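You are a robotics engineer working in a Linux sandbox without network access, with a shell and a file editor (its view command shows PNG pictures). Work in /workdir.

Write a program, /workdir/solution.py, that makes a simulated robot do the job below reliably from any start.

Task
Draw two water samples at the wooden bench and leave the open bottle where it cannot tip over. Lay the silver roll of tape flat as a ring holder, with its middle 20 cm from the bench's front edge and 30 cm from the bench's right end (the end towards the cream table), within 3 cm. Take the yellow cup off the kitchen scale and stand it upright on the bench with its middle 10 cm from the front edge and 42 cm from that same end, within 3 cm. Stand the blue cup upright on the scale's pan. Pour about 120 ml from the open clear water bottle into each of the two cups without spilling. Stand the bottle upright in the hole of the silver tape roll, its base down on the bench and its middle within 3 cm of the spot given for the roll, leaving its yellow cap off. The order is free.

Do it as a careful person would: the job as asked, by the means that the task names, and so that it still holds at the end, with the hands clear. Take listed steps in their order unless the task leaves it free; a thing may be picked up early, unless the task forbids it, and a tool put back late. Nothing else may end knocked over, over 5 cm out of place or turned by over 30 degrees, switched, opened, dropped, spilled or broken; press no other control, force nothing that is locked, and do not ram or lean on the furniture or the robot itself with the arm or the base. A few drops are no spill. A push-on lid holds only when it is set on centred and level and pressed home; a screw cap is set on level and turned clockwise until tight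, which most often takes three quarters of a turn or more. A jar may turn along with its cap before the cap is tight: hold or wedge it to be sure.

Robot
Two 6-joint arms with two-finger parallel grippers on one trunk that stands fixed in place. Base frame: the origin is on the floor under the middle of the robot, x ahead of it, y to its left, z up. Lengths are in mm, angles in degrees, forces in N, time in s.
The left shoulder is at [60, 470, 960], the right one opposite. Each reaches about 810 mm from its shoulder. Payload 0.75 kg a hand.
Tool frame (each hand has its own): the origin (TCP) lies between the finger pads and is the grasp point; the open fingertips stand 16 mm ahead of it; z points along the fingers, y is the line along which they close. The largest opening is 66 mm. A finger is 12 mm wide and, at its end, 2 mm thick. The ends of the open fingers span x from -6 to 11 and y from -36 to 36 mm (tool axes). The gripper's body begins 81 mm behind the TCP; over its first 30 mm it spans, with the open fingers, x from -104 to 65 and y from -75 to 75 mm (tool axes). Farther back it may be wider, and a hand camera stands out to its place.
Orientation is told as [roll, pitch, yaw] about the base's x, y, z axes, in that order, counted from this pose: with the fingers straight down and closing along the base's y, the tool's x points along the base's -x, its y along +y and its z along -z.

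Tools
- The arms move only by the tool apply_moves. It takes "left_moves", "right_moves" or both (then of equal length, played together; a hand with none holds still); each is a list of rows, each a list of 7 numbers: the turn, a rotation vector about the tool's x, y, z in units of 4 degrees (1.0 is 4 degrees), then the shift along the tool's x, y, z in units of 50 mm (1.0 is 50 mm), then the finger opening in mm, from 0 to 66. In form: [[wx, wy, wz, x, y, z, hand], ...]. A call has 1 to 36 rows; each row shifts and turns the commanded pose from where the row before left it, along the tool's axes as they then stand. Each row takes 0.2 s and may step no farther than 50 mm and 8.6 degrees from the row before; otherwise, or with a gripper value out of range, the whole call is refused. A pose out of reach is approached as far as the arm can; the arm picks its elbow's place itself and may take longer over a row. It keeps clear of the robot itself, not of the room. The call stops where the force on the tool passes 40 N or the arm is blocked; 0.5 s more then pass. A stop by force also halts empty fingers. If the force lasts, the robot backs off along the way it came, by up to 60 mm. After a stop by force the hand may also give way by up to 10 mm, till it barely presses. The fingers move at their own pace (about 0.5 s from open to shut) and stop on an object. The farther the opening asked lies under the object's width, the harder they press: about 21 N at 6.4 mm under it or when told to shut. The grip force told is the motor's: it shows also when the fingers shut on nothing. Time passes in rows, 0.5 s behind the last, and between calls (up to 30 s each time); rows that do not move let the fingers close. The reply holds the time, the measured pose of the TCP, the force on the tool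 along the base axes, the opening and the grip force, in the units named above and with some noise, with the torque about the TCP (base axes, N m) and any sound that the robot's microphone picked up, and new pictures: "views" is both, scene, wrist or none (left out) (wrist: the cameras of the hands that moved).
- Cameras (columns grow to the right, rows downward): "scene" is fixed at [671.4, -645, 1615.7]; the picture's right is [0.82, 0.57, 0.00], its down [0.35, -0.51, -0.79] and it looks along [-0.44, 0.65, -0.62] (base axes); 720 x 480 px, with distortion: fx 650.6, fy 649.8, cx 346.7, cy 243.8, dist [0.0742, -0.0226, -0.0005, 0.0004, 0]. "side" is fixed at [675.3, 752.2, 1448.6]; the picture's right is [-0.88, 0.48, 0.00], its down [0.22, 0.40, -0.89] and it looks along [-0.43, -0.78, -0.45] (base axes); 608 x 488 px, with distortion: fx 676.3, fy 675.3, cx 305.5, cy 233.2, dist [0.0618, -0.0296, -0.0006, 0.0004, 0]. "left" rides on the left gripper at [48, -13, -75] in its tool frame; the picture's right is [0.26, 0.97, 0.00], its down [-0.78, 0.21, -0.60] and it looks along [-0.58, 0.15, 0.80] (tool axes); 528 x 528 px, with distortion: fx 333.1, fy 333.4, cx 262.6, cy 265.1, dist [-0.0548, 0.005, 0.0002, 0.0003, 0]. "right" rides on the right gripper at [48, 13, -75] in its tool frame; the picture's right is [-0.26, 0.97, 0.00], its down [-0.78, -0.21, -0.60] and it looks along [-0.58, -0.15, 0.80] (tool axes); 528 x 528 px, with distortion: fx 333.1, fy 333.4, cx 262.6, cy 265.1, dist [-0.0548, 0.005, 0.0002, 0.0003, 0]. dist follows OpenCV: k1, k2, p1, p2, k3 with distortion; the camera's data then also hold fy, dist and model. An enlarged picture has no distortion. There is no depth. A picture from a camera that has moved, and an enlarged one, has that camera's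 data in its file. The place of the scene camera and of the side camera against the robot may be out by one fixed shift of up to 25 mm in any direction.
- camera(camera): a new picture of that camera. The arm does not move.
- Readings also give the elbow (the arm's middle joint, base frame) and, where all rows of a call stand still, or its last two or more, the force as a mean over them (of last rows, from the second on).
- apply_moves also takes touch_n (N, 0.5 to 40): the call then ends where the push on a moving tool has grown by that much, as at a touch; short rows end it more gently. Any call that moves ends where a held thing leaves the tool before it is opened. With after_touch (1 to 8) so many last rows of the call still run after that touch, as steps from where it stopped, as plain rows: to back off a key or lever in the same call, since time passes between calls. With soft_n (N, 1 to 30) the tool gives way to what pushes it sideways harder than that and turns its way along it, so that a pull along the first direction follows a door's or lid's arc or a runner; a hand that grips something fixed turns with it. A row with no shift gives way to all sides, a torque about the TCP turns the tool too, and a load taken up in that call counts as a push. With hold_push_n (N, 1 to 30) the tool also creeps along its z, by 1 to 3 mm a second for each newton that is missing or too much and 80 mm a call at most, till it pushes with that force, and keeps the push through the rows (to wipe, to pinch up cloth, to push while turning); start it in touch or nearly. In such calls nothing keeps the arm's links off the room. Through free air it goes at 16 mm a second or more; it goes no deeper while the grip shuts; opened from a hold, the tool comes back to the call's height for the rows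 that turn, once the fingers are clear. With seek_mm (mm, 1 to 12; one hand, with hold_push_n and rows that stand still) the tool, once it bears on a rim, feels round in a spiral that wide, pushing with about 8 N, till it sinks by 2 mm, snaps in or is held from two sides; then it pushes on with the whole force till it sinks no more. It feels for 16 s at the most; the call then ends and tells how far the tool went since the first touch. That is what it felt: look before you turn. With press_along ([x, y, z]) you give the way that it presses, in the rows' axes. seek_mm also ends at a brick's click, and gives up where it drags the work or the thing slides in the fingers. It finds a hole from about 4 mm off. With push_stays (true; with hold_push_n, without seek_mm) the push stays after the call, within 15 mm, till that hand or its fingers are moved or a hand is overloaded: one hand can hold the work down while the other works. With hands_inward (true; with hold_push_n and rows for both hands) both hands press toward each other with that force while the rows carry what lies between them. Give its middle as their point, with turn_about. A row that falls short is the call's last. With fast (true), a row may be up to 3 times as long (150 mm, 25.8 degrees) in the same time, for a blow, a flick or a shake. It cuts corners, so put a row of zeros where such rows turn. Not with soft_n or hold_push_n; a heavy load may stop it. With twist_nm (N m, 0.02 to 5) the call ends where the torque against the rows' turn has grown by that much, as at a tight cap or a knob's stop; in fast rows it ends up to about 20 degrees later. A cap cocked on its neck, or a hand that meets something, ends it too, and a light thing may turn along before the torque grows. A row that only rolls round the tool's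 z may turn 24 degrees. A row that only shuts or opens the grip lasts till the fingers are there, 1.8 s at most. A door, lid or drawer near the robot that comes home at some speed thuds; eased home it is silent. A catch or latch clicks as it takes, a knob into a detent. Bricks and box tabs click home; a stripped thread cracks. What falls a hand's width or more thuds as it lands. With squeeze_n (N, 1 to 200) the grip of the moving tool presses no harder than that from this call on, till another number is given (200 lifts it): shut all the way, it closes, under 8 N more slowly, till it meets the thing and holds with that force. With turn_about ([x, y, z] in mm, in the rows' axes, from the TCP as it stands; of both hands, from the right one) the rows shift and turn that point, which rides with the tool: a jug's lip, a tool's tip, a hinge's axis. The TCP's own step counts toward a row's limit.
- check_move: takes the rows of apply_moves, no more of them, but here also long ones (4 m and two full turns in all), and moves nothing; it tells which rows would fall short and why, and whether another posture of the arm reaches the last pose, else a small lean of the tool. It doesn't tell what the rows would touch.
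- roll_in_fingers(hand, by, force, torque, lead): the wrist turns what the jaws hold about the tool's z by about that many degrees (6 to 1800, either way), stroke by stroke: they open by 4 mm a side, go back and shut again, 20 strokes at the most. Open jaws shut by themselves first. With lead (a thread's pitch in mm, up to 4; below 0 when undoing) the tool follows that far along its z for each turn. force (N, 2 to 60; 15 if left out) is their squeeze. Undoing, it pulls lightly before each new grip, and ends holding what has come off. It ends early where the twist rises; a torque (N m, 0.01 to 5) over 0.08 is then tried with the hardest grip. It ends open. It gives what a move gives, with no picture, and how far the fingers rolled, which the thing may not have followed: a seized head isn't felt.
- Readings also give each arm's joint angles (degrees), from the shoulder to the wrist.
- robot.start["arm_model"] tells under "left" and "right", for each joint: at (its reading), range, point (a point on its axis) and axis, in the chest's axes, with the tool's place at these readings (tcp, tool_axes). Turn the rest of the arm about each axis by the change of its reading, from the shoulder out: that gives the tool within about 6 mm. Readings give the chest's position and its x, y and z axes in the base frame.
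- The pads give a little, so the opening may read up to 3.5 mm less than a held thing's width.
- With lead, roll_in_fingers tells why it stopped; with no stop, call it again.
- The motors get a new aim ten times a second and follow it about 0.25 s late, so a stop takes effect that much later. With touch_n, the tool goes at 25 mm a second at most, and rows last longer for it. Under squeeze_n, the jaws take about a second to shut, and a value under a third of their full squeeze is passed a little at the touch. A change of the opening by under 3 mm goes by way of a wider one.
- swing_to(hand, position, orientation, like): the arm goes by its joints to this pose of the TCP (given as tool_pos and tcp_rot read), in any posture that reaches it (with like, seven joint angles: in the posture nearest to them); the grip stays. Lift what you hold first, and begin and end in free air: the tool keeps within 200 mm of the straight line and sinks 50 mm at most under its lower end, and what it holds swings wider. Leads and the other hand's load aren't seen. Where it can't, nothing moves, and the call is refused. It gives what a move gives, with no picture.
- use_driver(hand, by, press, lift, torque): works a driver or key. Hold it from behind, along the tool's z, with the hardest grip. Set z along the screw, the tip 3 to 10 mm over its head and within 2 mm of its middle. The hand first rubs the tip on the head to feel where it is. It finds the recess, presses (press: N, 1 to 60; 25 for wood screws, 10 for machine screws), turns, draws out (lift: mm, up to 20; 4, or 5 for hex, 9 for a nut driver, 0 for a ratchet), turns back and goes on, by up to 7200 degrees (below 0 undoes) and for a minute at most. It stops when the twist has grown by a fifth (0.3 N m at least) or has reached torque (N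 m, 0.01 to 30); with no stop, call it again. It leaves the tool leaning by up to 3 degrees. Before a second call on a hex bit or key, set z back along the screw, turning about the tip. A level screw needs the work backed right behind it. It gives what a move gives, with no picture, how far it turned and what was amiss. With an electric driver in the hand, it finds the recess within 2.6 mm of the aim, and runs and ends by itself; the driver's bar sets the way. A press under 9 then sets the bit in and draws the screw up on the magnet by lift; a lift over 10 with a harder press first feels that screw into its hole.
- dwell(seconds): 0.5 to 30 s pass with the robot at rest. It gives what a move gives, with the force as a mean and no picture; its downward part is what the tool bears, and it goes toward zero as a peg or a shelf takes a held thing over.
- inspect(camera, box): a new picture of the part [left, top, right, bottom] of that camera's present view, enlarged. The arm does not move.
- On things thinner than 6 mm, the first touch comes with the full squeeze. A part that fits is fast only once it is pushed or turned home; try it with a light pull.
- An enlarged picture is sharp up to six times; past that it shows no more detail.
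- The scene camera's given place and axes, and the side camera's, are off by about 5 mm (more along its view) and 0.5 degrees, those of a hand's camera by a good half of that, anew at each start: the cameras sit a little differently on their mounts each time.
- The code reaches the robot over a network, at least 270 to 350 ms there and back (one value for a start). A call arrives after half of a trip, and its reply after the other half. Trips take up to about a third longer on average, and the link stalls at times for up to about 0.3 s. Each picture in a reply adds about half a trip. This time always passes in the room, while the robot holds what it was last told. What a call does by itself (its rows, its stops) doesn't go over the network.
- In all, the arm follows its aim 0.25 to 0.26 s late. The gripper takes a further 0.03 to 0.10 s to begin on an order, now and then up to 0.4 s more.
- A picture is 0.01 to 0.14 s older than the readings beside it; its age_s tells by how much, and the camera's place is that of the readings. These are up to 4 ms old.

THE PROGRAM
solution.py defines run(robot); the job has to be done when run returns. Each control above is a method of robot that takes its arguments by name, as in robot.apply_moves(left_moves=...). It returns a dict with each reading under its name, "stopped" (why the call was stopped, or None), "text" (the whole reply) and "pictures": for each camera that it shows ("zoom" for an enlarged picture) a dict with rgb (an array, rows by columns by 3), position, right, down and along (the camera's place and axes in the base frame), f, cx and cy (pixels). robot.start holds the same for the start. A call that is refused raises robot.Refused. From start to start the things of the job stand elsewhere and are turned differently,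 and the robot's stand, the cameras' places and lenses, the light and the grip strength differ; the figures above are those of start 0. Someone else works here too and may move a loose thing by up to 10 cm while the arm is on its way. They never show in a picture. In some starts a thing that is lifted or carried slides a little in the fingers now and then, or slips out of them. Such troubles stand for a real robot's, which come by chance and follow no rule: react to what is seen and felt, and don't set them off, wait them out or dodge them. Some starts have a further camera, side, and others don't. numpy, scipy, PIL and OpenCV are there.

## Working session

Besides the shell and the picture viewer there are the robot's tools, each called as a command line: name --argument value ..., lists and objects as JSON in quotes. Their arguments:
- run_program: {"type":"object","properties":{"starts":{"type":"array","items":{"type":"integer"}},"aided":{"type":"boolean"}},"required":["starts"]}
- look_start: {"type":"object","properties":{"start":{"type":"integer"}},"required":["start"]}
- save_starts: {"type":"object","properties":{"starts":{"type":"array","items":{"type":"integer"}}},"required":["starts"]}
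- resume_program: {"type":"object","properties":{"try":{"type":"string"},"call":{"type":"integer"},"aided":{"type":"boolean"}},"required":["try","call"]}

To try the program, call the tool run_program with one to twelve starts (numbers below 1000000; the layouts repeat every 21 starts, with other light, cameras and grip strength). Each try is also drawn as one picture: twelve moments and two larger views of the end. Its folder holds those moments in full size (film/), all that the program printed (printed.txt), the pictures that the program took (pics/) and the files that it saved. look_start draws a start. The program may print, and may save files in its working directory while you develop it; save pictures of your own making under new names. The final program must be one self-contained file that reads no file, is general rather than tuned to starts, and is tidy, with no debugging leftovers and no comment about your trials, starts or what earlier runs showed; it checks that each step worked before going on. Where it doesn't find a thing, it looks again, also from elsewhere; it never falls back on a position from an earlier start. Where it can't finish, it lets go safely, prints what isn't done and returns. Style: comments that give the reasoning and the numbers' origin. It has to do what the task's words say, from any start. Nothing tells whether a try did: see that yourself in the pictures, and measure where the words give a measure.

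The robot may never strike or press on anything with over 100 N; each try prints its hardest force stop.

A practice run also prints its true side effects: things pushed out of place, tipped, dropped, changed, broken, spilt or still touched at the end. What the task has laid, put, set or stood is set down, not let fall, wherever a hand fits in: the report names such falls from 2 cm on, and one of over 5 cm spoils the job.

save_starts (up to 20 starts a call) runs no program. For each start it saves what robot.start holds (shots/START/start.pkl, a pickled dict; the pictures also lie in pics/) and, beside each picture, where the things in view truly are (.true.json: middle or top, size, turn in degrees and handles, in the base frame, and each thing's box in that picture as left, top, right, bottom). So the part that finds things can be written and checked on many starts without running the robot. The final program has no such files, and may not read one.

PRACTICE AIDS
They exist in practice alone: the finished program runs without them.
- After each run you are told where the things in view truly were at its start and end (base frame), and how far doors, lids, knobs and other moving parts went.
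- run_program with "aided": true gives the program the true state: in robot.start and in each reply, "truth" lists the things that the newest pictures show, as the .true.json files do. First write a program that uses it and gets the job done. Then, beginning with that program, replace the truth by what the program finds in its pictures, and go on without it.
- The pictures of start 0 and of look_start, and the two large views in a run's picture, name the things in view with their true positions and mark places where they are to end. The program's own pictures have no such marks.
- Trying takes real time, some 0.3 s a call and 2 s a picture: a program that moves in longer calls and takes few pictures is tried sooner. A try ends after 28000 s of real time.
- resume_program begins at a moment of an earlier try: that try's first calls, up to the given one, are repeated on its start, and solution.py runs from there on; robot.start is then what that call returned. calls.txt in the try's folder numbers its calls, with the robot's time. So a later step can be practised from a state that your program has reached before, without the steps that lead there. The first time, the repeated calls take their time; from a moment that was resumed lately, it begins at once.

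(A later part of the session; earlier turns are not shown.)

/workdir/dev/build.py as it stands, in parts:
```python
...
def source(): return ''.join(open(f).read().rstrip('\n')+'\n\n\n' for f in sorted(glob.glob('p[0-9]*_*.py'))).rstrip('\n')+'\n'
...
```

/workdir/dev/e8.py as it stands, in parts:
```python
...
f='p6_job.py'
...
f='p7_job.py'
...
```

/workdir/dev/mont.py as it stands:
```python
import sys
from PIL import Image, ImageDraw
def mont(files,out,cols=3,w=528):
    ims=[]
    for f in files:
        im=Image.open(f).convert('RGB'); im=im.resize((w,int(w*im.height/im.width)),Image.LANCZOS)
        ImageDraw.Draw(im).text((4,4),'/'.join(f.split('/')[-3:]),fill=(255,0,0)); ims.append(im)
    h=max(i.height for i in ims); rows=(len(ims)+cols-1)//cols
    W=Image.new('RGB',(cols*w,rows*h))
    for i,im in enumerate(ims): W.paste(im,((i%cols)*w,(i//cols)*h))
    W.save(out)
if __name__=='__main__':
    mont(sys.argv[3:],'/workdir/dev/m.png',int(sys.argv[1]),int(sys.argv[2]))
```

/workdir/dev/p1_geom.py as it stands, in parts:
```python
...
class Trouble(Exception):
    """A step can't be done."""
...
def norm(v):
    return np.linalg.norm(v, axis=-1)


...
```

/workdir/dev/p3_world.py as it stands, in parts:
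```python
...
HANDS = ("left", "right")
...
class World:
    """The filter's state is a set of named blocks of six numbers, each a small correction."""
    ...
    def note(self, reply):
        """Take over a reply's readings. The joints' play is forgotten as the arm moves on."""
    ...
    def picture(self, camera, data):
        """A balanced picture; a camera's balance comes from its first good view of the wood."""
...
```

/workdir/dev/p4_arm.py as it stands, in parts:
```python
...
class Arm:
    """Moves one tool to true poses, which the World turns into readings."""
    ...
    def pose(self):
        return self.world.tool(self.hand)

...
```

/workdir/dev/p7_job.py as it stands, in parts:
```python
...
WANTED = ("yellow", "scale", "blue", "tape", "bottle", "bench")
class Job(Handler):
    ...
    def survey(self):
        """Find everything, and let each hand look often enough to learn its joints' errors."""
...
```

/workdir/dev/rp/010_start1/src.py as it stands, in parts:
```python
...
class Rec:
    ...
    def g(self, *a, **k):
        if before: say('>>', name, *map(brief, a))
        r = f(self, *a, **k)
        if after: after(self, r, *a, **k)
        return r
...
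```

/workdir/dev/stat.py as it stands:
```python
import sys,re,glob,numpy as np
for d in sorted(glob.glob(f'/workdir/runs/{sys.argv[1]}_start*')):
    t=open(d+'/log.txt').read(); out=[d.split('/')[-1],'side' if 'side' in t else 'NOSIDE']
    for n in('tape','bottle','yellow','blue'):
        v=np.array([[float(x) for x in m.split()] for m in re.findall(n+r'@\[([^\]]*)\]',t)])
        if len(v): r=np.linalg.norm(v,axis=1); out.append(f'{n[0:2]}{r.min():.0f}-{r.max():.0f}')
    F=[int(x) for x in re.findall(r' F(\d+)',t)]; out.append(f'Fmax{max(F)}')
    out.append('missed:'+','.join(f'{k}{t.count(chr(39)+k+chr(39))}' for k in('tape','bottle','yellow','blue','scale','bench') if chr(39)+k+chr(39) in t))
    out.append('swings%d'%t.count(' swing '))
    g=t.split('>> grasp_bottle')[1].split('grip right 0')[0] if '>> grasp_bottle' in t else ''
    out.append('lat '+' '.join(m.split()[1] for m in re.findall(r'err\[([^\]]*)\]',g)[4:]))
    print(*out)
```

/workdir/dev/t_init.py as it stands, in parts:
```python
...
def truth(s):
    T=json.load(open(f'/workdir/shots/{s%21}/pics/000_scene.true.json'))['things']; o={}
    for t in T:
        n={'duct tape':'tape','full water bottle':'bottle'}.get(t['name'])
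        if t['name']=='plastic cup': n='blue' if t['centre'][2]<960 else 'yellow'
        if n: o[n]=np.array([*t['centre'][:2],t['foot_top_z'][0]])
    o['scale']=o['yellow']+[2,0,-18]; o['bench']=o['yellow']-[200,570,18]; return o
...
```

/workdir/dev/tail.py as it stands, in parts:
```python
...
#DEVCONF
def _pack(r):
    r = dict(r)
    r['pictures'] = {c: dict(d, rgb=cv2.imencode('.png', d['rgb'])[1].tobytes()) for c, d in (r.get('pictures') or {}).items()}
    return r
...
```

```bash
cd /workdir/dev; sed -i 's/^ASTRAY = 45.0, 10.0 .*/ASTRAY = 90.0, 10.0     # mm and degrees from the command: twice what the loaded arm sags/' p4_arm.py; sed -n '1,23p;86,153p' ../runs/018_start40/log.txt | cut -c1-170; tail -3 ../runs/018_start40/log.txt | cut -c1-220; ls ../runs/018_start40/ov | head -40 | tr '\n' ' '
```

```text
  0     0s >> survey
  0     0s   fit [left] seen fingers  
  0     0s   fit [right] seen fingers  
  0     0s   search yellow 0.57 [457. 111. 918.]
  0     0s   fit [scene] seen yellow yellow=[455.7 115.3 918. ] 
  0     0s   search scale 0.65 [456.7 116.3 900. ]
  0     0s   fit [scene] seen scale scale=[457.8 115.2 900. ] 
  0     0s   search blue 0.48 [298.  84. 900.]
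  0     0s   fit [scene] seen blue blue=[296.4  84.8 900. ] 
  0     0s   search tape 0.82 [ 337. -174.  900.]
  0     0s   fit [scene] seen tape tape=[ 337.2 -177.   900. ] 
  1    10s   swing right [ 330. -330. 1190.]y45d88 err[ 0.8  1.3 -3.9] 0.5deg q[ 27  -7  71   1 113 -18] F17
  2    10s   fit [right] seen tape  
  2    10s   search bottle 0.43 [496. -18. 900.]
  2    10s   fit [right] seen bottle bottle=[496.5 -17.  900. ] 
  3    18s   swing left [ 340.  270. 1190.]y-45d88 err[ 0.4 -2.7 -4.5] 0.5deg q[ 36   1  62   0 114  -9] F19
  4    18s   fit [left] seen yellow,blue,scale MISSED ['bottle']  
  4    18s   search bottle 0.45 [511.3 -11.7 900. ]
  4    18s   fit [left] seen bottle bottle=[511.7 -11.8 900. ] 
  6    31s   swing right [ 360. -380. 1190.]y-120d88 err[ 0.2  0.1 -0.4] 0.3deg q[ 18  -4  69  -4 115 136] F19
  7    31s   fit [right] seen   
  7    31s   search bench 0.34 [ 254. -444.  900.]
  7    31s   fit [right] seen bench bench=[ 252.4 -440.7  900. ] 
 55   146s   move right [ 473.  -33. 1002.]y30d4 err[1.3 0.7 0.3] 0.6deg q[ 56  25 105  36 -44 -29] F5
 56   148s   move right [ 494.  -20. 1002.]y30d4 err[-3.4 -0.4  0.8] 0.5deg q[ 54  28  99  36 -41 -30] F16
 57   150s   move right [ 494.  -20. 1002.]y30d4 err[ 0.7 -1.1  0.1] 0.3deg q[ 54  28  99  36 -41 -30] F5
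 58   152s   grip right 0 -> 58.7
 58   152s   plan_pour -> 20.68
 59   157s   move left [ 375.  157. 1100.]y-46d85 err[ 1.1  2.7 -1.4] 0.2deg q[ 41  14  64   5  96 -11] F12
 61   157s   fit [left,scene] seen bottle MISSED ['blue', 'scale']  bottle@[101.8  -0.4   8. ] foot[495.4 -22.3 899. ] lean1.6
 61   157s   search blue 0.26 [288.8  90.5 900. ]
 61   157s   fit [left,scene] seen blue blue=[288.5  90.9 900. ] 
 61   157s   search scale 0.32 [433.9 117.2 900. ]
 61   157s   fit [left,scene] seen scale scale=[435.8 113.4 900. ] 
 61   157s   search yellow 0.26 [432.4 115.4 918. ]
 61   157s   fit [left,scene] seen yellow yellow=[433.1 114.3 918. ] 
 61   157s MISHAP right the yellow cup is not where it was
 61   157s >> recover right
 61   157s >> release right
 62   178s   grip right 66.0 -> 66.2
 63   180s   move right [459. -41. 998.]y30d5 err[-3.8  0.1  1.8] 0.7deg q[ 56  23 108  35 -45 -28] F18
 64   183s   move right [ 407.  -71. 1023.]y30d5 err[-3.6 -0.6  0.3] 0.6deg q[ 61  12 120  41 -48 -31] F16
 65   185s   grip right 66.0 -> 66.2
 67   185s   fit [right,scene] seen  MISSED ['yellow']  
 67   185s   search yellow 0.24 [448.1 119.3 918. ]
 67   185s   fit [right,scene] seen yellow yellow=[447.1 120.9 918. ] 
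 67   185s   search bottle 0.53 [500.9 -16.6 900. ]
 67   185s   fit [right,scene] seen bottle bottle=[501.  -16.4 900. ] 
 67   185s >> pour yellow
 67   185s >> release right
 67   185s >> grasp_bottle
 68   192s   move right [ 406.  -71. 1027.]y30d4 err[-2.   0.5  0.5] 0.5deg q[ 61  12 120  41 -48 -32] F8
 70   192s   fit [right,scene] seen yellow  
 70   192s   search bottle 0.50 [501.1 -16.5 900. ]
 70   192s   fit [right,scene] seen bottle bottle=[500.9 -16.4 900. ] 
 71   197s   move right [ 438.  -52. 1014.]y30d4 err[-3.   0.4 -0.2] 0.5deg q[ 58  18 113  38 -46 -29] F13
 73   197s   fit [right,scene] seen yellow  
 73   197s   search bottle 0.56 [500.9 -16.5 900. ]
 73   197s   fit [right,scene] seen bottle bottle=[501.3 -16.7 900. ] 
 74   202s   move right [ 468.  -36. 1002.]y30d4 err[-1.6  0.1  2.3] 0.3deg q[ 56  25 105  36 -44 -28] F15
 76   202s   fit [right,scene] seen yellow  
 76   202s   search bottle 0.52 [501.3 -16.8 900. ]
 76   202s   fit [right,scene] seen bottle bottle=[501.3 -16.8 900. ] 
 77   208s   move right [ 480.  -29. 1002.]y30d4 err[-0.6  0.4 -0.5] 0.3deg q[ 55  26 103  36 -43 -29] F15
 78   210s   move right [ 501.  -17. 1002.]y30d4 err[-1.7  0.8 -0.5] 0.1deg q[ 54  29  96  37 -40 -31] F16
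 79   212s   grip right 0 -> 59.3
 79   212s   plan_pour -> 36.77
 80   215s   move left [ 365.  149. 1100.]y-48d85 err[-0.8  1.1 -2.1] 0.3deg q[ 42  14  63   6  96 -11] F12
 82   215s   fit [left,scene] seen blue,bottle,scale  bottle@[103.8  -1.    1.2] foot[496.3 -20.4 900.1] lean1.3
 82   215s   search yellow 0.30 [447.2 120.7 918. ]
 82   215s   fit [left,scene] seen yellow yellow=[447.2 120.4 918. ] 
 83   215s   fit [left] seen scale scale=[435.6 114.4 900. ] 
 83   215s   weigh -> 45
 84   222s   move right [ 501.  -17. 1021.]y30d4 err[-0.3 -1.4  1.1] 0.3deg q[ 54  28  96  39 -38 -33] F15
 86   222s   fit [right,scene] seen yellow,bottle,bench  bottle@[102.6  -1.    9.8] foot[504.1 -16.9 919.8] lean0.8
 86   222s   route -> [[ 501.  -18. 1036.]y29d3,[ 512.    4. 1036.]y33d4,[ 524.   27. 1036.]y37d4,[ 524.   27. 1036.]y37d4]
 87   226s   move right [ 524.   27. 1036.]y37d4 err[-1.1  0.5  0.8] 0.3deg q[ 52  33  83  33 -27 -31] F21
 90   226s   fit [left,right,scene] seen yellow,bottle,scale MISSED ['blue']  bottle@[102.9  -0.6   9.1] foot[522.   29.1 930.3] lean0.7
 90   226s   search blue 0.20 [288.6  91.9 900. ]
 91   233s   move right [ 524.   27. 1036.]y37d4 err[1.7 1.5 1.4] 1.0deg q[ 52  33  82  32 -27 -32] F5
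 92   235s   move right [ 524.   27. 1036.]y37d4 err[-4.2 -1.5  0.7] 1.1deg q[ 52  33  82  33 -28 -31] F20
 93   237s   move right [ 524.   27. 1036.]y37d4 err[-5.1  0.3  0.3] 0.6deg q[ 52  33  82  32 -28 -31] F23
 94   241s   move right [ 524.   27. 1036.]y37d4 err[-0.4 -1.4 -1.1] 0.4deg q[ 52  33  83  32 -28 -93] F2
 97   241s   fit [left,right,scene] seen bottle,scale,bench MISSED ['yellow', 'blue']  bottle@[100.4  -0.3  16. ] foot[584.1 -38.7 987.2] lean62.2
 97   241s   search yellow 0.25 [434.8 116.  918. ]
 97   241s   fit [left,right,scene] seen yellow yellow=[433.7 116.7 918. ] 
 97   241s   search blue 0.13 [281.4  32.  900. ]
 98   251s   move right [ 517.   27. 1036.]y37d4 err[-0.5 -0.1  0. ] 0.4deg q[ 53  32  84  32 -29 -93] F21
 99   255s   roll -13.45 q [  53.    32.2   84.    32.   -28.9 -106.1] [ 515.4   28.  1038.9]
101   255s   fit [left,right] seen bottle,yellow  bottle@[100.3  -0.3  16.3] foot[ 582.4  -39.8 1012.2] lean75.1
102   255s   fit [left] seen scale scale=[436.1 115.6 900. ] 
311   695s END cpu 176 tape[ 450.8 -142.6  900. ] yellow[355.5 -23.7 900. ] blue[480.9 127.2 918. ] bottle[ 445.4 -144.7  900. ] scale[448.5 127.2 900. ] bench[ 243.8 -439.5  900. ]
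311   695s left mount [ 0.2  0.3  0.3 -0.3  0.  -0.1] off [ 1.5 -0.   1.4 -5.6  0.3  4.5] give [ 0.  -0.1  0.1 -0.1  0.2  0. ] base [-2.  -6.   3.4  0.1 -0.3 -0. ]
311   695s right mount [-2.9 -1.6  1.8 -0.2  0.4 -0.1] off [-1.3  0.5 -0.5  2.6  1.6  0.4] give [ 0.  -0.2  0.1  0.9  1.1  0. ] base [ 1.4  5.   3.  -0.2 -0.2 -0. ]
000_left.jpg 000_right.jpg 000_scene.jpg 002_right.jpg 004_left.jpg 007_right.jpg 010_scene.jpg 011_right.jpg 013_scene.jpg 014_right.jpg 022_scene.jpg 023_right.jpg 025_scene.jpg 026_right.jpg 034_scene.jpg 035_right.jpg 040_scene.jpg 041_right.jpg 043_scene.jpg 044_right.jpg 046_scene.jpg 047_right.jpg 060_scene.jpg 061_left.jpg 066_scene.jpg 067_right.jpg 069_scene.jpg 070_right.jpg 072_scene.jpg 073_right.jpg 075_scene.jpg 076_right.jpg 081_scene.jpg 082_left.jpg 083_left.jpg 085_scene.jpg 086_right.jpg 088_scene.jpg 089_left.jpg 090_right.jpg 
```

```bash
cd /workdir; python3 dev/mont.py 3 520 runs/018_start40/ov/{000_scene,002_right,004_left,007_right,061_left,089_left}.jpg; cat dev/replay.py dev/dbg.py
```

```text
#!/usr/bin/env python3
"""replay.py RUN [UPTO]: re-run the present code on a run's recorded replies -> dev/rp/RUN/"""
import sys,os,build,shutil
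def replay(name,upto=10**6,draw=True):
    s=build.dev(f"DEV.update(replay='/workdir/runs/{name}/calls.pkl',upto={upto},draw={draw})")
    out=f'/workdir/dev/rp/{name}'; shutil.rmtree(out,True); os.makedirs(out); open(out+'/src.py','w').write(s)
    g={}; exec(compile(s,out+'/src.py','exec'),g); g['run'](None,out); return g
if __name__=='__main__': replay(sys.argv[1],int(sys.argv[2]) if len(sys.argv)>2 else 10**6)
def overlay(w,pic,names=None,scale=1):
    img=np.clip(pic.rgb,0,255).astype(np.uint8)[...,::-1].copy()
    if scale!=1: img=cv2.resize(img,None,fx=scale,fy=scale,interpolation=cv2.INTER_CUBIC)
    eye,poses=w.pose(pic.camera),w.poses()
    marks=[(n,m) for n in (names or poses) for m in w.outline(n,poses[n],eye[0])]
    if pic.camera in HANDS: marks+=[('fingers',m) for m in finger_outline(w.tool(pic.camera),w.opening[pic.camera])]
    for n,m in marks:
        px,nr=m.seen_from(pic,eye)
        ok=pic.contains(px)
        if n!='fingers': ok&=w.unhidden(n,eye[0],m.points,poses)
        if not ok.any(): continue
        off,f=pic.trace(m,px[ok],nr[ok],3)
        for p,g in zip(px[ok],f):
            cv2.circle(img,tuple(int(round(((v+.5)*scale-.5)*16)) for v in p),22,(0,255,0) if g else (255,0,255),-1,cv2.LINE_AA,4)
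    return img
```

View /workdir/dev/m.png

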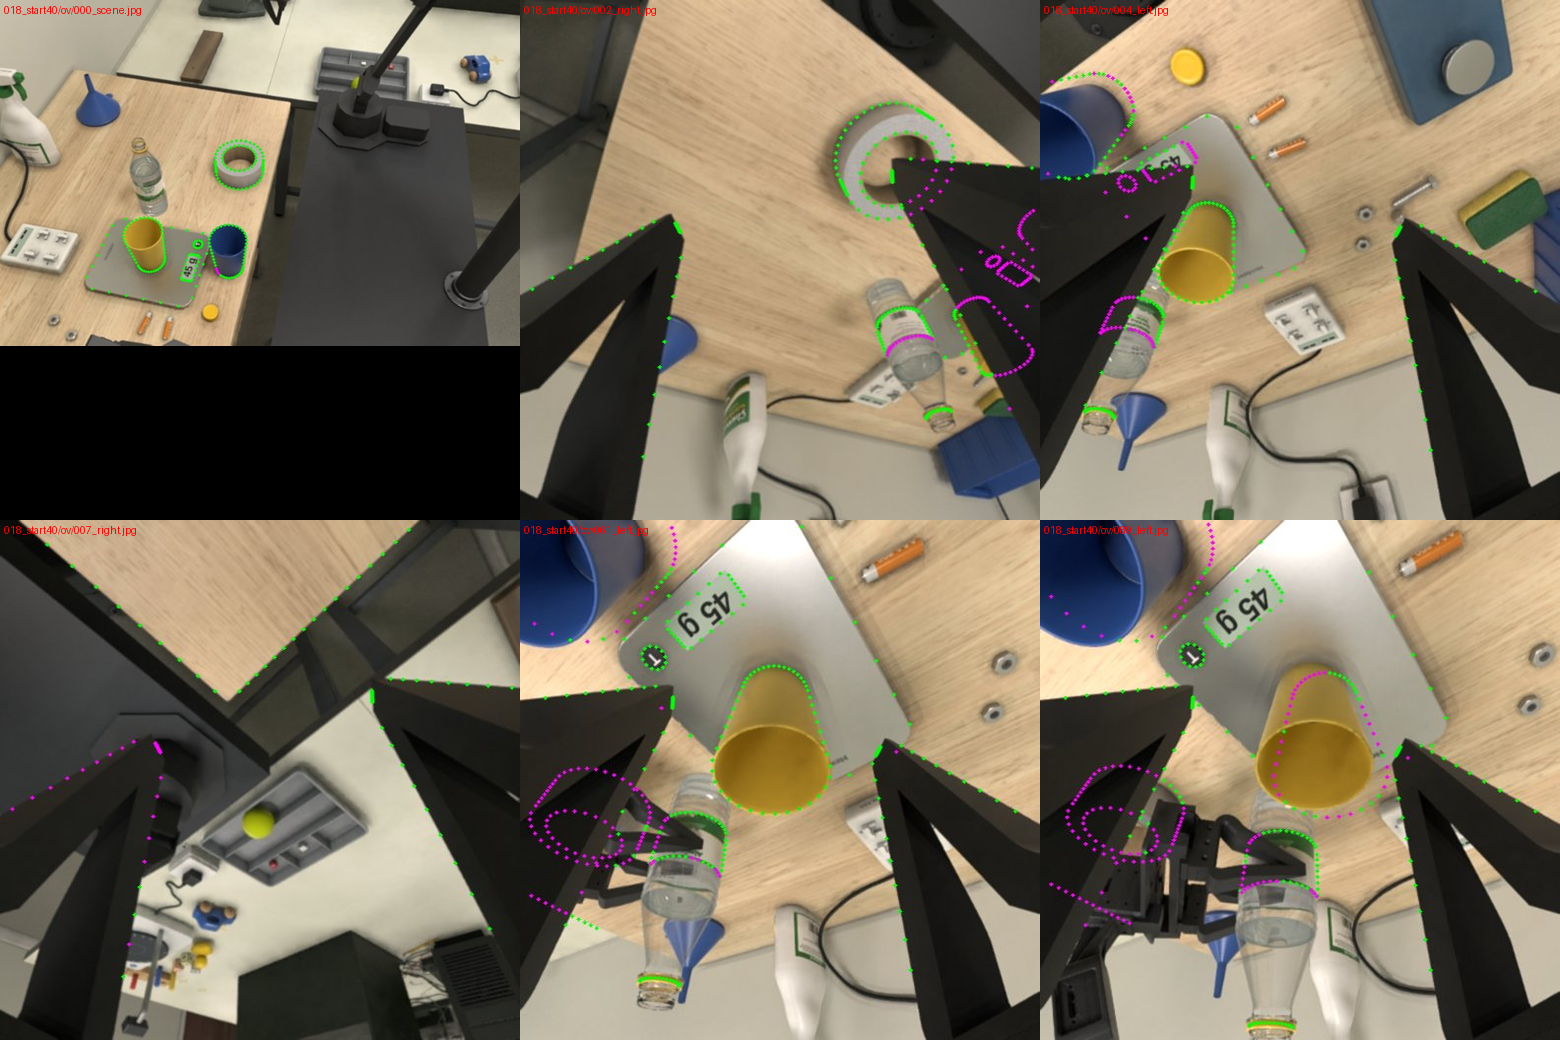

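```bash
cd /workdir/dev
cat > bench_survey.py <<'EOF'
#!/usr/bin/env python3
"""bench_survey.py [side] PATTERN...: replay the survey of recorded runs, then test the left and right calibration on later pictures"""
import sys,glob,pickle,json,os,time,build
from multiprocessing import Pool
exec(build.source()); exec('def truth'+open('t_init.py').read().split('def truth')[1].split("if __name__")[0])
if os.environ.get('PATCH'): exec(open(os.environ['PATCH']).read())
np.set_printoptions(precision=1,suppress=True,linewidth=200)
def unpack(r):
    r=dict(r); r['pictures']={c:dict(d,rgb=cv2.imdecode(np.frombuffer(d['rgb'],np.uint8),1)) for c,d in r['pictures'].items()}; return r
def load(p,n=75):
    o=[];f=open(p,'rb')
    while len(o)<n:
        try:o.append(pickle.load(f))
        except EOFError:break
    return o
SIDE='side' in sys.argv
def one(d):
    L=load(d+'/calls.pkl'); s=int(d.split('start')[1]); T=truth(s); st=unpack(L[0][2]); t0=time.process_time()
    if not SIDE: st['pictures'].pop('side',None)
    class Bot:
        start=st; i=0
        def camera(b,camera):
            while True:
                b.i+=1; n,kw,r=L[b.i]
                if 'left_joint angles' in r: J.world.note(r)
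                if n=='camera':
                    if kw['camera']!=camera: raise Trouble('diverged')
                    return unpack(r)
    bot=Bot(); J=Job(bot); Arm.swing=lambda *a:None; w=J.world; log=[]
    _solve=w.solve
    try: J.survey()
    except Trouble as e: return f'{d[-11:]} TROUBLE {e}'
    cpu=time.process_time()-t0
    out=[d.split('/')[-1].ljust(11),'err',*(f'{n[:2]}{norm((w.pose(n)[0]-T[n])[:2]):2.0f}' for n in WANTED)]
    # how far the left camera is off the things at its next look, with the things held at the truth's relative places
    for n,kw,r in L[bot.i+1:]:
        if 'left_joint angles' in r: w.note(r)
        if n=='camera' and kw['camera']=='left':
            pic=w.picture('left',unpack(r)['pictures']['left']); names=['yellow','blue','scale']
            state,cov,tally=w.solve([pic],names,(12,8,5,3,3)); before=w.pose('left'); dx=state-w.state
            ok=np.diag(w.cov)>0; chi=dx[ok]@np.linalg.solve(w.cov[ok][:,ok],dx[ok]); w.state=state
            out+=['| next',*(f'{n[:2]}{a/max(b,1):.2f}' for n,(a,b) in tally.items()),f'chi{chi:.0f}']; break
    out+=[f'cpu{cpu:.0f}',*map(str,getattr(w,'dbg',[]))]
    return ' '.join(out)
if __name__=='__main__':
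    ds=[d for p in sys.argv[1:] if p!='side' for d in sorted(glob.glob('/workdir/runs/'+p))]
    with Pool(2) as p:
        for l in p.imap(one,ds): print(l,flush=True)
EOF
cat > /tmp/patch0.py <<'EOF'
_s=World.solve
def solve(self,pictures,names,reaches):
    r=_s(self,pictures,names,reaches)
    if pictures[0].camera in HANDS and len(names)>2:
        self.dbg=getattr(self,'dbg',[])+['/'+pictures[0].camera[0]]+[f'{n[:2]}{a/b:.2f}' for n,(a,b) in r[2].items() if b>=12]
    return r
World.solve=solve
EOF
time PATCH=/tmp/patch0.py python3 bench_survey.py '012_*' '016_*' '018_*' | sed -E 's/ \/l[^\/]*$//' | cut -c1-190
```

```text
012_start10 err ye12 sc12 bl12 ta 9 bo13 be12 cpu14 /r ta0.79 ye0.84 sc0.67 /l ye0.94 bl0.88 bo0.69 sc0.95 /r
012_start23 err ye 3 sc 2 bl 1 ta 0 bo 4 be 2 | next ye0.98 bl1.00 sc0.98 chi16 cpu13 /r ta0.72 ye0.91 /l ye0.85 bl1.00 bo0.73 sc1.00 /r ta1.00
012_start3  err ye11 sc10 bl10 ta 7 bo12 be10 | next ye0.92 bl1.00 sc0.98 chi24 cpu13 /r ta0.75 ye0.95 /l ye0.79 bl0.95 bo0.74 sc0.95 /r ta0.92
012_start7  err ye 7 sc 7 bl 8 ta 9 bo 3 be15 cpu15 /r ta0.61 ye0.91 /l ye0.92 bo0.66 sc0.94 /r
012_start8  err ye 6 sc 5 bl 6 ta 5 bo 7 be 7 | next ye0.92 bl0.92 sc0.94 chi13 cpu12 /r ta0.75 /l ye0.94 bl0.96 bo0.64 sc0.93 /r
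012_start9  err ye30 sc11 bl10 ta16 bo41 be11 | next ye0.06 bl0.48 sc0.41 chi11 cpu16 /r ta0.67 ye0.42 /r ta0.78 sc0.92 /l ye0.79 bl0.53 bo0.19 sc0.67 /l ye0.82 bl0.53 sc0.67 /r ta0.85
016_start11 err ye 8 sc 8 bl 7 ta 5 bo10 be 7 | next ye0.92 bl1.00 sc0.96 chi9 cpu15 /r ta0.69 ye0.98 sc0.93 /l ye0.94 bl1.00 bo0.62 sc0.93 /r
016_start12 err ye 5 sc 6 bl 9 ta 9 bo10 be 6 | next ye0.71 bl0.82 sc0.93 chi7 cpu13 /r ta0.75 /l ye0.94 bl1.00 bo0.69 sc0.91 /r
016_start13 err ye 5 sc 6 bl 2 ta 4 bo 9 be 7 | next ye0.96 bl1.00 sc0.96 chi17 cpu13 /r ta0.83 /l ye0.92 bl1.00 bo0.73 sc1.00 /r
016_start14 err ye 9 sc 7 bl 9 ta 7 bo10 be 6 | next ye0.98 bl1.00 sc0.98 chi15 cpu13 /r ta0.74 ye0.65 /l ye0.88 bl1.00 bo0.75 sc0.90 /r ta0.88
016_start15 err ye 8 sc 8 bl 9 ta 8 bo 7 be 9 | next ye0.96 bl0.93 sc0.94 chi11 cpu15 /r ta0.84 ye0.90 /l ye0.90 bl0.75 bo0.67 sc0.79 /r
016_start16 err ye 9 sc 8 bl 9 ta10 bo 8 be11 | next ye0.94 bl0.91 sc0.96 chi10 cpu17 /r ta0.74 ye0.40 sc0.58 /r ta0.79 /l ye0.90 bl0.96 bo0.61 sc0.91 /r
016_start17 err ye 8 sc 7 bl 8 ta 6 bo 6 be 4 | next ye0.88 bl1.00 sc0.98 chi3 cpu16 /r ta0.73 ye0.84 /l ye0.94 bo0.70 sc0.92 /r
016_start18 err ye 5 sc 5 bl 6 ta 7 bo 3 be 7 | next ye1.00 bl1.00 sc0.98 chi7 cpu14 /r ta0.83 /l ye0.94 bl0.90 bo0.62 sc0.93 /r ta0.88
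016_start31 err ye 9 sc 9 bl 9 ta 7 bo 9 be 7 | next ye0.94 bl0.89 sc0.96 chi6 cpu13 /r ta0.80 ye1.00 /l ye0.90 bl1.00 bo0.70 sc0.95 /r
018_start40 err ye10 sc10 bl10 ta10 bo20 be10 | next ye0.94 bl0.36 sc0.49 chi14 cpu14 /r ta0.77 ye0.94 /l ye0.92 bl0.64 bo0.25 sc0.62 /l ye0.92 bl0.59 sc0.62 /r
018_start41 err ye10 sc10 bl10 ta 7 bo11 be10 | next ye0.98 bl0.94 sc0.94 chi13 cpu14 /r ta0.81 ye0.93 /l ye0.90 bl0.96 bo0.61 sc0.93 /r
018_start42 err ye 4 sc 4 bl 4 ta 3 bo 5 be 9 | next ye1.00 bl1.00 sc0.94 chi11 cpu16 /r ta0.74 ye1.00 /l ye0.88 bl0.90 bo0.67 sc0.95 /r
018_start43 err ye 5 sc 5 bl 4 ta 2 bo 4 be 3 | next ye0.94 bl1.00 sc0.96 chi12 cpu15 /r ta0.80 ye0.35 /r ta0.75 /l ye0.94 bl0.93 bo0.64 sc0.93 /r
018_start44 err ye 6 sc 6 bl 6 ta 5 bo 5 be 4 | next ye0.88 bl0.73 sc0.98 chi5 cpu13 /r ta0.72 ye0.92 sc0.92 /l ye0.89 bl0.85 bo0.71 /r ta1.00
018_start45 err ye16 sc13 bl14 ta11 bo16 be12 | next ye0.96 bl1.00 sc0.96 chi34 cpu15 /r ta0.78 ye0.84 /l ye0.90 bl1.00 bo0.73 sc1.00 /r ta0.92
018_start46 err ye 7 sc 7 bl 6 ta 7 bo12 be 9 | next ye0.94 bl0.90 sc0.94 chi7 cpu17 /r ta0.79 ye0.95 /l ye0.67 bo0.41 sc0.92 /l ye0.92 bl1.00 sc1.00 /r ta0.79
018_start47 err ye 5 sc 4 bl 5 ta 4 bo 6 be 5 | next ye0.77 bl0.25 sc0.96 chi8 cpu15 /r ta0.75 ye0.95 /l ye0.90 bl0.91 bo0.64 sc0.96 /r
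018_start48 err ye17 sc17 bl16 ta13 bo18 be17 | next ye0.90 bl1.00 sc0.96 chi16 cpu16 /r ta0.74 ye0.98 sc0.87 /l ye0.96 bo0.75 sc0.85 /r
018_start49 err ye 6 sc 7 bl 4 ta 5 bo 8 be 9 | next ye0.96 bl1.00 sc0.98 chi10 cpu13 /r ta0.71 ye0.94 /l ye0.94 bl1.00 bo0.67 sc0.91 /r
018_start50 err ye12 sc11 bl11 ta 8 bo12 be11 | next ye0.98 bl0.87 sc0.94 chi8 cpu12 /r ta0.90 ye0.91 /l ye0.94 bl0.94 bo0.69 sc0.96 /r
018_start52 err ye 3 sc 3 bl 3 ta 1 bo 4 be 8 | next ye1.00 bl1.00 sc0.93 chi6 cpu13 /r ta0.79 ye0.91 /l ye0.92 bl0.87 bo0.69 sc0.91 /r
real	3m45.937s
user	6m52.068s
sys	0m8.673s
```

```bash
cd /workdir/dev; cat > /tmp/patch1.py <<'EOF'
_s=World.solve
def solve(self,pictures,names,reaches):
    if pictures[0].camera in HANDS and 'fingers' not in names and reaches[0]==12: reaches=(30,20)+tuple(reaches)
    r=_s(self,pictures,names,reaches)
    if pictures[0].camera in HANDS and len(names)>2:
        self.dbg=getattr(self,'dbg',[])+['/'+pictures[0].camera[0]]+[f'{n[:2]}{a/b:.2f}' for n,(a,b) in r[2].items() if b>=12]
    return r
World.solve=solve
EOF
time PATCH=/tmp/patch1.py python3 bench_survey.py 012_start9 016_start1[456] 018_start4[03567] 018_start44 | sed -E 's/ \/l[^\/]*$//' | cut -c1-190
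```

```text
012_start9  err ye 3 sc 2 bl 3 ta 7 bo 3 be 8 | next ye1.00 bl0.94 sc0.96 chi14 cpu15 /r ta0.65 ye0.46 /r ta0.75 /l ye0.92 bl0.96 bo0.70 sc0.93 /r ta0.86
016_start14 err ye 9 sc 7 bl 9 ta 6 bo10 be 6 | next ye0.98 bl1.00 sc0.98 chi16 cpu14 /r ta0.75 ye0.65 /l ye0.88 bl1.00 bo0.72 sc0.93 /r ta0.88
016_start15 err ye 5 sc 4 bl 5 ta 5 bo 4 be 7 | next ye0.94 bl0.93 sc0.94 chi6 cpu15 /r ta0.84 ye0.90 /l ye0.92 bl1.00 bo0.66 sc0.92 /r
016_start16 err ye11 sc 6 bl 6 ta 7 bo 7 be 6 | next ye0.73 bl0.92 sc0.92 chi15 cpu16 /r ta0.75 ye0.34 sc0.58 /r ta0.77 /l ye0.94 bl0.96 bo0.61 sc0.93 /r
018_start40 err ye13 sc12 bl12 ta12 bo14 be12 | next ye1.00 bl0.69 sc0.98 chi9 cpu16 /r ta0.79 ye0.94 /l ye0.94 bl0.96 bo0.73 sc0.96 /r
018_start43 err ye 4 sc 4 bl 4 ta 2 bo 3 be 3 | next ye0.94 bl1.00 sc0.96 chi11 cpu14 /r ta0.79 ye0.75 /l ye0.94 bl0.96 bo0.64 sc0.95 /r
018_start45 err ye13 sc11 bl11 ta 8 bo14 be10 | next ye0.96 bl0.92 sc0.96 chi22 cpu17 /r ta0.76 ye0.84 /l ye0.90 bl1.00 bo0.71 sc1.00 /r ta0.92
018_start46 err ye11 sc10 bl 8 ta 7 bo12 be 9 | next ye0.94 bl0.89 sc0.96 chi10 cpu17 /r ta0.79 ye0.95 /l ye0.94 bo0.55 sc1.00 /r ta0.75
018_start47 err ye 5 sc 4 bl 5 ta 4 bo 6 be 5 | next ye0.75 bl0.38 sc0.96 chi7 cpu16 /r ta0.75 ye0.95 /l ye0.90 bl0.91 bo0.64 sc0.96 /r
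018_start44 err ye 6 sc 6 bl 6 ta 5 bo 5 be 4 | next ye0.88 bl0.73 sc0.98 chi5 cpu16 /r ta0.72 ye0.92 sc0.92 /l ye0.89 bl0.85 bo0.71 sc1.00 /r ta1.00
real	1m33.186s
user	2m48.942s
sys	0m4.908s
```

```bash
cd /workdir/dev; python3 stat.py 018 | cut -c1-200; grep -c "MISSED \[[^]]*,[^]]*\]" ../runs/01[68]_*/log.txt | grep -v ":0" | tr '\n' ' '; grep -h -A2 "MISSED" ../runs/018_start4[1-46-9]/log.txt | cut -c1-150 | sed -E 's/ (bottle|tape|yellow|blue)@.*//' | grep -v "^--" | grep -E "MISSED|search" | head -50
```

```text
018_start40 NOSIDE ta58-58 bo102-104 ye99-100 bl98-100 Fmax30 missed:bottle5,yellow3,blue5,scale6 swings5 lat 0.9 0.9 -0.7 -0.2 -0.5 -1.6 -1.1 -0.1 0.7 -0.4 -1.1
018_start41 NOSIDE ta58-59 bo100-103 ye100-100 bl97-97 Fmax36 missed: swings5 lat -1.4 -0.2 0.1 1.6 -1.1
018_start42 NOSIDE ta57-57 bo103-107 ye99-99 bl96-97 Fmax35 missed: swings5 lat -1.4 -2.4 -1.1 0.9 0.7 -1.3 -0.4 1.1 -0.6 -0.3 0.4
018_start43 NOSIDE ta57-57 bo100-102 ye100-100 Fmax27 missed:bottle2,yellow1,blue2 swings5 lat 1.2 -0.6 -0.3 0.9 -1.2 -0.7 -0.9 -1.2 1.
018_start44 NOSIDE ta59-59 bo102-105 ye105-105 bl100-100 Fmax31 missed:bottle4 swings5 lat 0.3 0.5 -1.2 -0.5 -1.1 -1.5 -0.9 -1.2 2. 0.7 -0.4 -1.5
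018_start45 NOSIDE ta57-58 bo100-103 ye95-95 bl99-99 Fmax29 missed:bottle1 swings7 lat -0.6 -0.7 1.4 -0.3 1. 0.1 0.3
018_start46 NOSIDE ta58-59 bo101-103 ye97-108 bl99-100 Fmax27 missed:bottle1 swings4 lat -0.2 0.9 -0.7 -1. -2.8 0.2 -0.6
018_start47 NOSIDE ta58-59 bo102-104 ye98-98 bl99-99 Fmax30 missed: swings5 lat 0.3 -0.4 0.1
018_start48 NOSIDE ta58-58 bo100-103 ye96-96 bl98-99 Fmax37 missed:bottle2 swings7 lat 1.5 1.8 -1.6 0.2 0.8 -1.3 0.1 0.1 0.7
018_start49 NOSIDE ta58-59 bo102-125 ye100-100 bl99-99 Fmax31 missed: swings5 lat 2.4 -0.1 0.7 -0.2 -0.6
018_start50 NOSIDE ta59-59 bo102-105 ye97-97 bl99-99 Fmax30 missed: swings5 lat 0.9 0.8 -1.3 -1.6 1.9 -0.5 -0.8 0.3 -0.7
018_start52 NOSIDE ta58-58 bo99-101 ye97-97 bl98-98 Fmax32 missed:bottle2 swings7 lat 0.2 -1.8 -0.6 0.8 0.8 -2.3 0.3 0.1
../runs/018_start40/log.txt:3   2    10s   fit [right] seen tape MISSED ['yellow']  
  2    10s   search yellow 0.09 [570.2 258.4 900. ]
  2    10s   search bottle 0.43 [547. -15. 900.]
150   321s   fit [left,scene] seen tape,yellow,scale MISSED ['blue']  
150   321s   fit [left,scene] seen  MISSED ['blue'] blue=[339.2  90.2 919. ] 
150   321s   search blue 0.09 [316.7  65.2 900. ]
163   351s   fit [left,scene] seen tape,yellow,scale MISSED ['bottle']  
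163   351s   search bottle 0.17 [ 486.1 -119.2  900. ]
163   351s   search blue 0.31 [521.  118.5 918. ]
166   359s   fit [left,scene] seen tape,yellow,scale MISSED ['bottle']  
166   359s   search blue 0.44 [519.4 119.8 918. ]
129   277s   fit [left,scene] seen tape,yellow,scale MISSED ['bottle'] 
129   277s   search bottle 0.16 [ 444.6 -252.3  900. ]
132   286s   fit [left,scene] seen tape,yellow,blue,scale,bench MISSED ['bottle'] 
132   286s   search bottle 0.40 [ 444.6 -252.3  900. ]
155   338s   fit [left,scene] seen tape,yellow,blue,scale MISSED ['bottle'] 
155   338s   search bottle 0.14 [ 443.2 -251.6  900. ]
164   357s   fit [left,scene] seen tape,scale,bench MISSED ['bottle']  
164   357s   search bottle 0.12 [ 443.2 -249.2  900. ]
164   357s   search blue 0.27 [466.3  13.7 918. ]
  4    18s   fit [left] seen yellow MISSED ['bottle']  
  4    18s   search bottle 0.51 [507.2 -64.4 900. ]
 39   113s   fit [right,scene] seen  MISSED ['bottle'] bottle=[537.5 -59.3 900. ] 
173   380s   fit [left,scene] seen tape,yellow,scale MISSED ['bottle']  
173   380s   search blue 0.60 [515.9  76.8 918. ]
```

```bash
cd /workdir; awk '$1>=140 && $1<=166' runs/018_start43/log.txt | cut -c1-140 | grep -v " move "; grep -o "bottle@\[[^]]*\]" runs/018_start49/log.txt | uniq | awk 'NR%3==1' | tr '\n' ' '; python3 dev/mont.py 3 480 runs/018_start43/ov/{14[0-9]_left,150_left,149_scene,15[2-9]_left}.jpg
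```

```text
142   306s   fit [left,scene] seen tape,yellow,bottle,scale  
142   306s   search blue 0.22 [339.6  91.1 900. ]
142   306s   fit [left,scene] seen blue blue=[339.4  91.3 900. ] 
143   311s   grip left 36.0 -> 36.1
147   319s   grip left 0 -> 3.0
147   319s   best_yaw -> -37.27
150   321s   fit [left,scene] seen tape,yellow,scale MISSED ['blue']  
150   321s   fit [left,scene] seen  MISSED ['blue'] blue=[339.2  90.2 919. ] 
150   321s   search blue 0.09 [316.7  65.2 900. ]
150   321s   route -> [[ 368.  108. 1027.]y-64d66,[ 454.  127. 1027.]y-55d66,[ 540.  147. 1027.]y-47d65,[ 540.  147. 1027.]y-47d65]
153   330s   fit [left,scene] seen tape,yellow,scale  
153   330s   fit [left,scene] seen  blue=[515.7 111.3 942.3] 
153   330s   search blue 0.07 [528.2  81.3 918. ]
155   337s >> lower blue [517.5 121.8 918. ]
158   343s >> release left
159   346s   grip left 36.0 -> 35.9
161   351s   grip left 66.0 -> 66.0
163   351s   fit [left,scene] seen tape,yellow,scale MISSED ['bottle']  
163   351s   search bottle 0.17 [ 486.1 -119.2  900. ]
163   351s   search blue 0.31 [521.  118.5 918. ]
163   351s   fit [left,scene] seen blue blue=[519.4 119.8 918. ] 
163   351s >> pour blue
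163   351s   plan_pour -> 20.08
166   359s   fit [left,scene] seen tape,yellow,scale MISSED ['bottle']  
166   359s   search blue 0.44 [519.4 119.8 918. ]
166   359s   fit [left,scene] seen blue blue=[519.4 119.8 918. ] 
bottle@[102.2   0.1   7.2] bottle@[105.9  -0.7  12.4] bottle@[105.7  -0.6  13. ] bottle@[108.1  -4.8   8.7] bottle@[120.6  -1.9  19.9] bottle@[120.8  -1.5  19.4] bottle@[123.1  -1.4  20. ] 
```

View /workdir/dev/m.png

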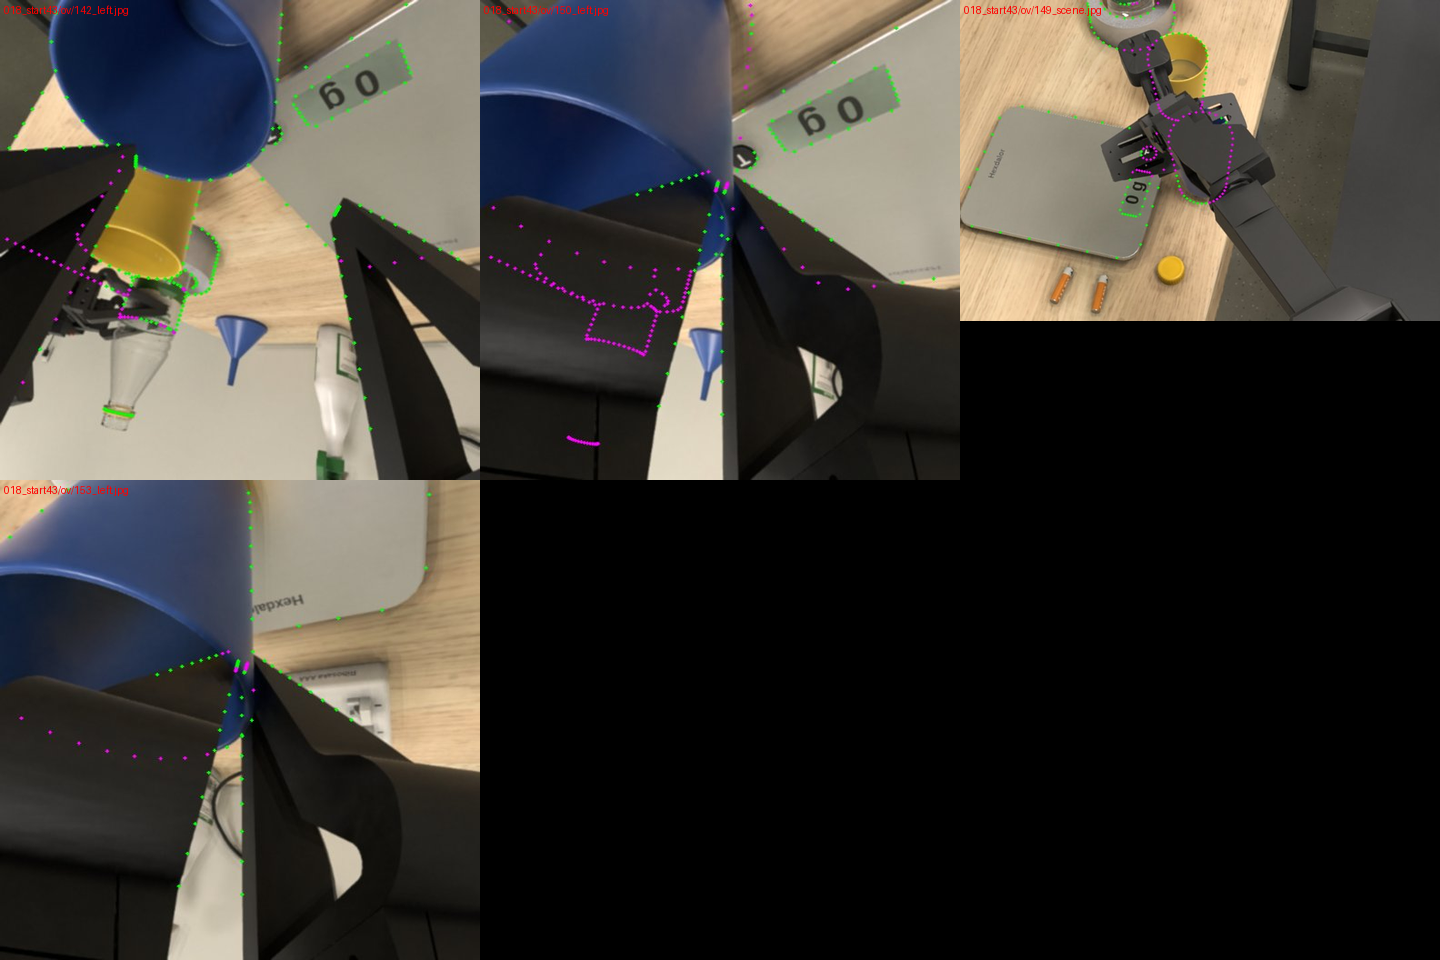

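```bash
cd /workdir; grep -B4 -A14 "MISHAP" runs/016_start13/log.txt | cut -c1-170 | sed -E 's/ err\[.*//'; python3 - <<'EOF'
import pickle,glob,re
def load(p):
    o=[];f=open(p,'rb')
    while True:
        try:o.append(pickle.load(f))
        except EOFError:return o
for d in ['runs/016_start13','runs/018_start43','runs/018_start49']:
    L=load(d+'/calls.pkl'); 
    for h in('left','right'):
        print(d,h,end=' '); last=None
        for i,(n,kw,r) in enumerate(L):
            if h+'_moves' in kw and kw[h+'_moves'][-1][6]==0:
                v=r[h+'_opening']
                if last is None or abs(v-last)>.35 or r['stopped']: print(f"{i}:{v}/{r[h+'_finger_force']:.0f}",'S' if r['stopped'] else '',end=' ')
                last=v
        print()
EOF
```

```text
 24    71s   route -> [[ 370. -225.  955.]y43d87,[ 426. -231.  955.]y27d87,[ 482. -237.  955.]y9d87,[ 482. -237.  953.]y9d87]
 25    79s   move right [ 482. -237.  953.]y9d87
 28    79s   fit [right,scene,side] seen yellow,blue,bottle,scale,bench MISSED ['tape']  
 28    79s   fit [right,scene,side] seen tape tape=[ 456.9 -195.6  900.5] tape@[ 2.6 46.4 43.2] foot[ 456.9 -195.6  900.5] lean1.0
 28    79s MISHAP right the roll has slipped
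 28    79s >> recover right
 28    79s >> release right
 29    87s   grip right 48.0 -> 48.4
 30    90s   move right [ 483. -233. 1041.]y14d88
 31    92s   grip right 66.0 -> 65.9
 34    92s   fit [right,scene,side] seen yellow,blue,bottle,scale,bench  
 34    92s   search tape 0.59 [ 456.9 -195.6  900. ]
 34    92s   fit [right,scene,side] seen tape tape=[ 454.8 -198.7  900. ] 
 34    92s >> pour yellow
 34    92s >> release right
 34    92s >> grasp_bottle
 35   102s   move right [ 374. -296. 1162.]y15d85
 36   110s   swing right [ 416. -129. 1205.]y34d4
 37   113s   move right [ 416. -129. 1027.]y34d4
--
134   289s   move left [ 482.   94. 1029.]y-53d57
135   291s   move left [ 482.   94. 1029.]y-53d57
138   291s   fit [left,scene,side] seen tape,yellow,blue,scale,bench MISSED ['bottle']  yellow@[ 58.7 -26.4  95.1] foot[459.4  67.7 918.1] lean0.4
138   291s   search bottle 0.12 [ 454.3 -197.8  900. ]
138   291s MISHAP left the yellow cup has slipped
138   291s >> recover left
138   291s >> release left
139   299s   grip left 36.0 -> 36.1
140   303s   move left [ 467.  116. 1112.]y-52d57
141   305s   grip left 66.0 -> 66.0
144   305s   fit [left,scene,side] seen tape,blue,bottle,scale,bench  
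144   305s   search yellow 0.53 [459.4  67.7 918. ]
144   305s   fit [left,scene,side] seen yellow yellow=[459.5  67.5 918. ] 
144   305s >> put yellow [bench,[100.00,420.00]]
144   305s >> release left
144   305s >> pinch yellow [354.  -77.5 900. ]
144   305s   plan_pinch -> [1,58,-45.21]
145   312s   move left [ 471.  110. 1095.]y-52d58
148   312s   fit [left,scene,side] seen tape,blue,bottle,scale,bench  
runs/016_start13 left 132:4.6/22  134:7.0/0  135:3.2/22  156:5.4/22  186:3.1/22  191:2.5/22  
runs/016_start13 right 20:17.4/22  56:58.2/22  257:58.2/20  266:57.7/20  
runs/018_start43 left 120:4.1/23  147:3.0/23  
runs/018_start43 right 17:18.0/23  52:58.2/22  
runs/018_start49 left 116:5.2/33  
runs/018_start49 right 17:18.7/33  50:58.8/33  
```

```bash
cd /workdir/dev; ls ../runs/018_start43/ | tr '\n' ' '; cat > grab.py <<'EOF'
"""grab.py SOURCE RUN...: replay with the run's own source and save (world, pictures) at each check_hold of a cup -> dev/grab/"""
import sys,os,pickle,re,shutil
from multiprocessing import Pool
def one(name):
    s=open(sys.argv[1]).read().replace("def _pack(r):",f"DEV.update(replay='/workdir/runs/{name}/calls.pkl',upto=10**6,draw=False)\ndef _pack(r):")
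    out=f'/workdir/dev/rp/{name}'; shutil.rmtree(out,True); os.makedirs(out); g={}; exec(compile(s,'src','exec'),g)
    H=g['Handler']; f=H.check_hold
    def check_hold(self,n,hands=None):
        take=self.eyes.take
        def t(*a,**k):
            p=take(*a,**k); self.eyes.take=take
            if n in('yellow','blue'):
                w={k:v for k,v in vars(self.world).items() if k!='linkage'}
                pickle.dump((n,w,[dict(vars(x),rgb=x.rgb.astype('float16'),maps={}) for x in p]),open(f'/workdir/dev/grab/{name}_{g["REC"].n:03d}.pkl','wb'))
            return p
        self.eyes.take=t
        return f(self,n,hands)
    H.check_hold=check_hold; g['run'](None,out)
if __name__=='__main__':
    os.makedirs('/workdir/dev/grab',exist_ok=True)
    with Pool(2) as p: p.map(one,sys.argv[2:],1)
EOF
ls ../runs/018_start43/*.py 2>/dev/null
```

```text
calls.pkl calls.txt film film.png log.txt ov pics printed.txt solution.py ../runs/018_start43/solution.py
```

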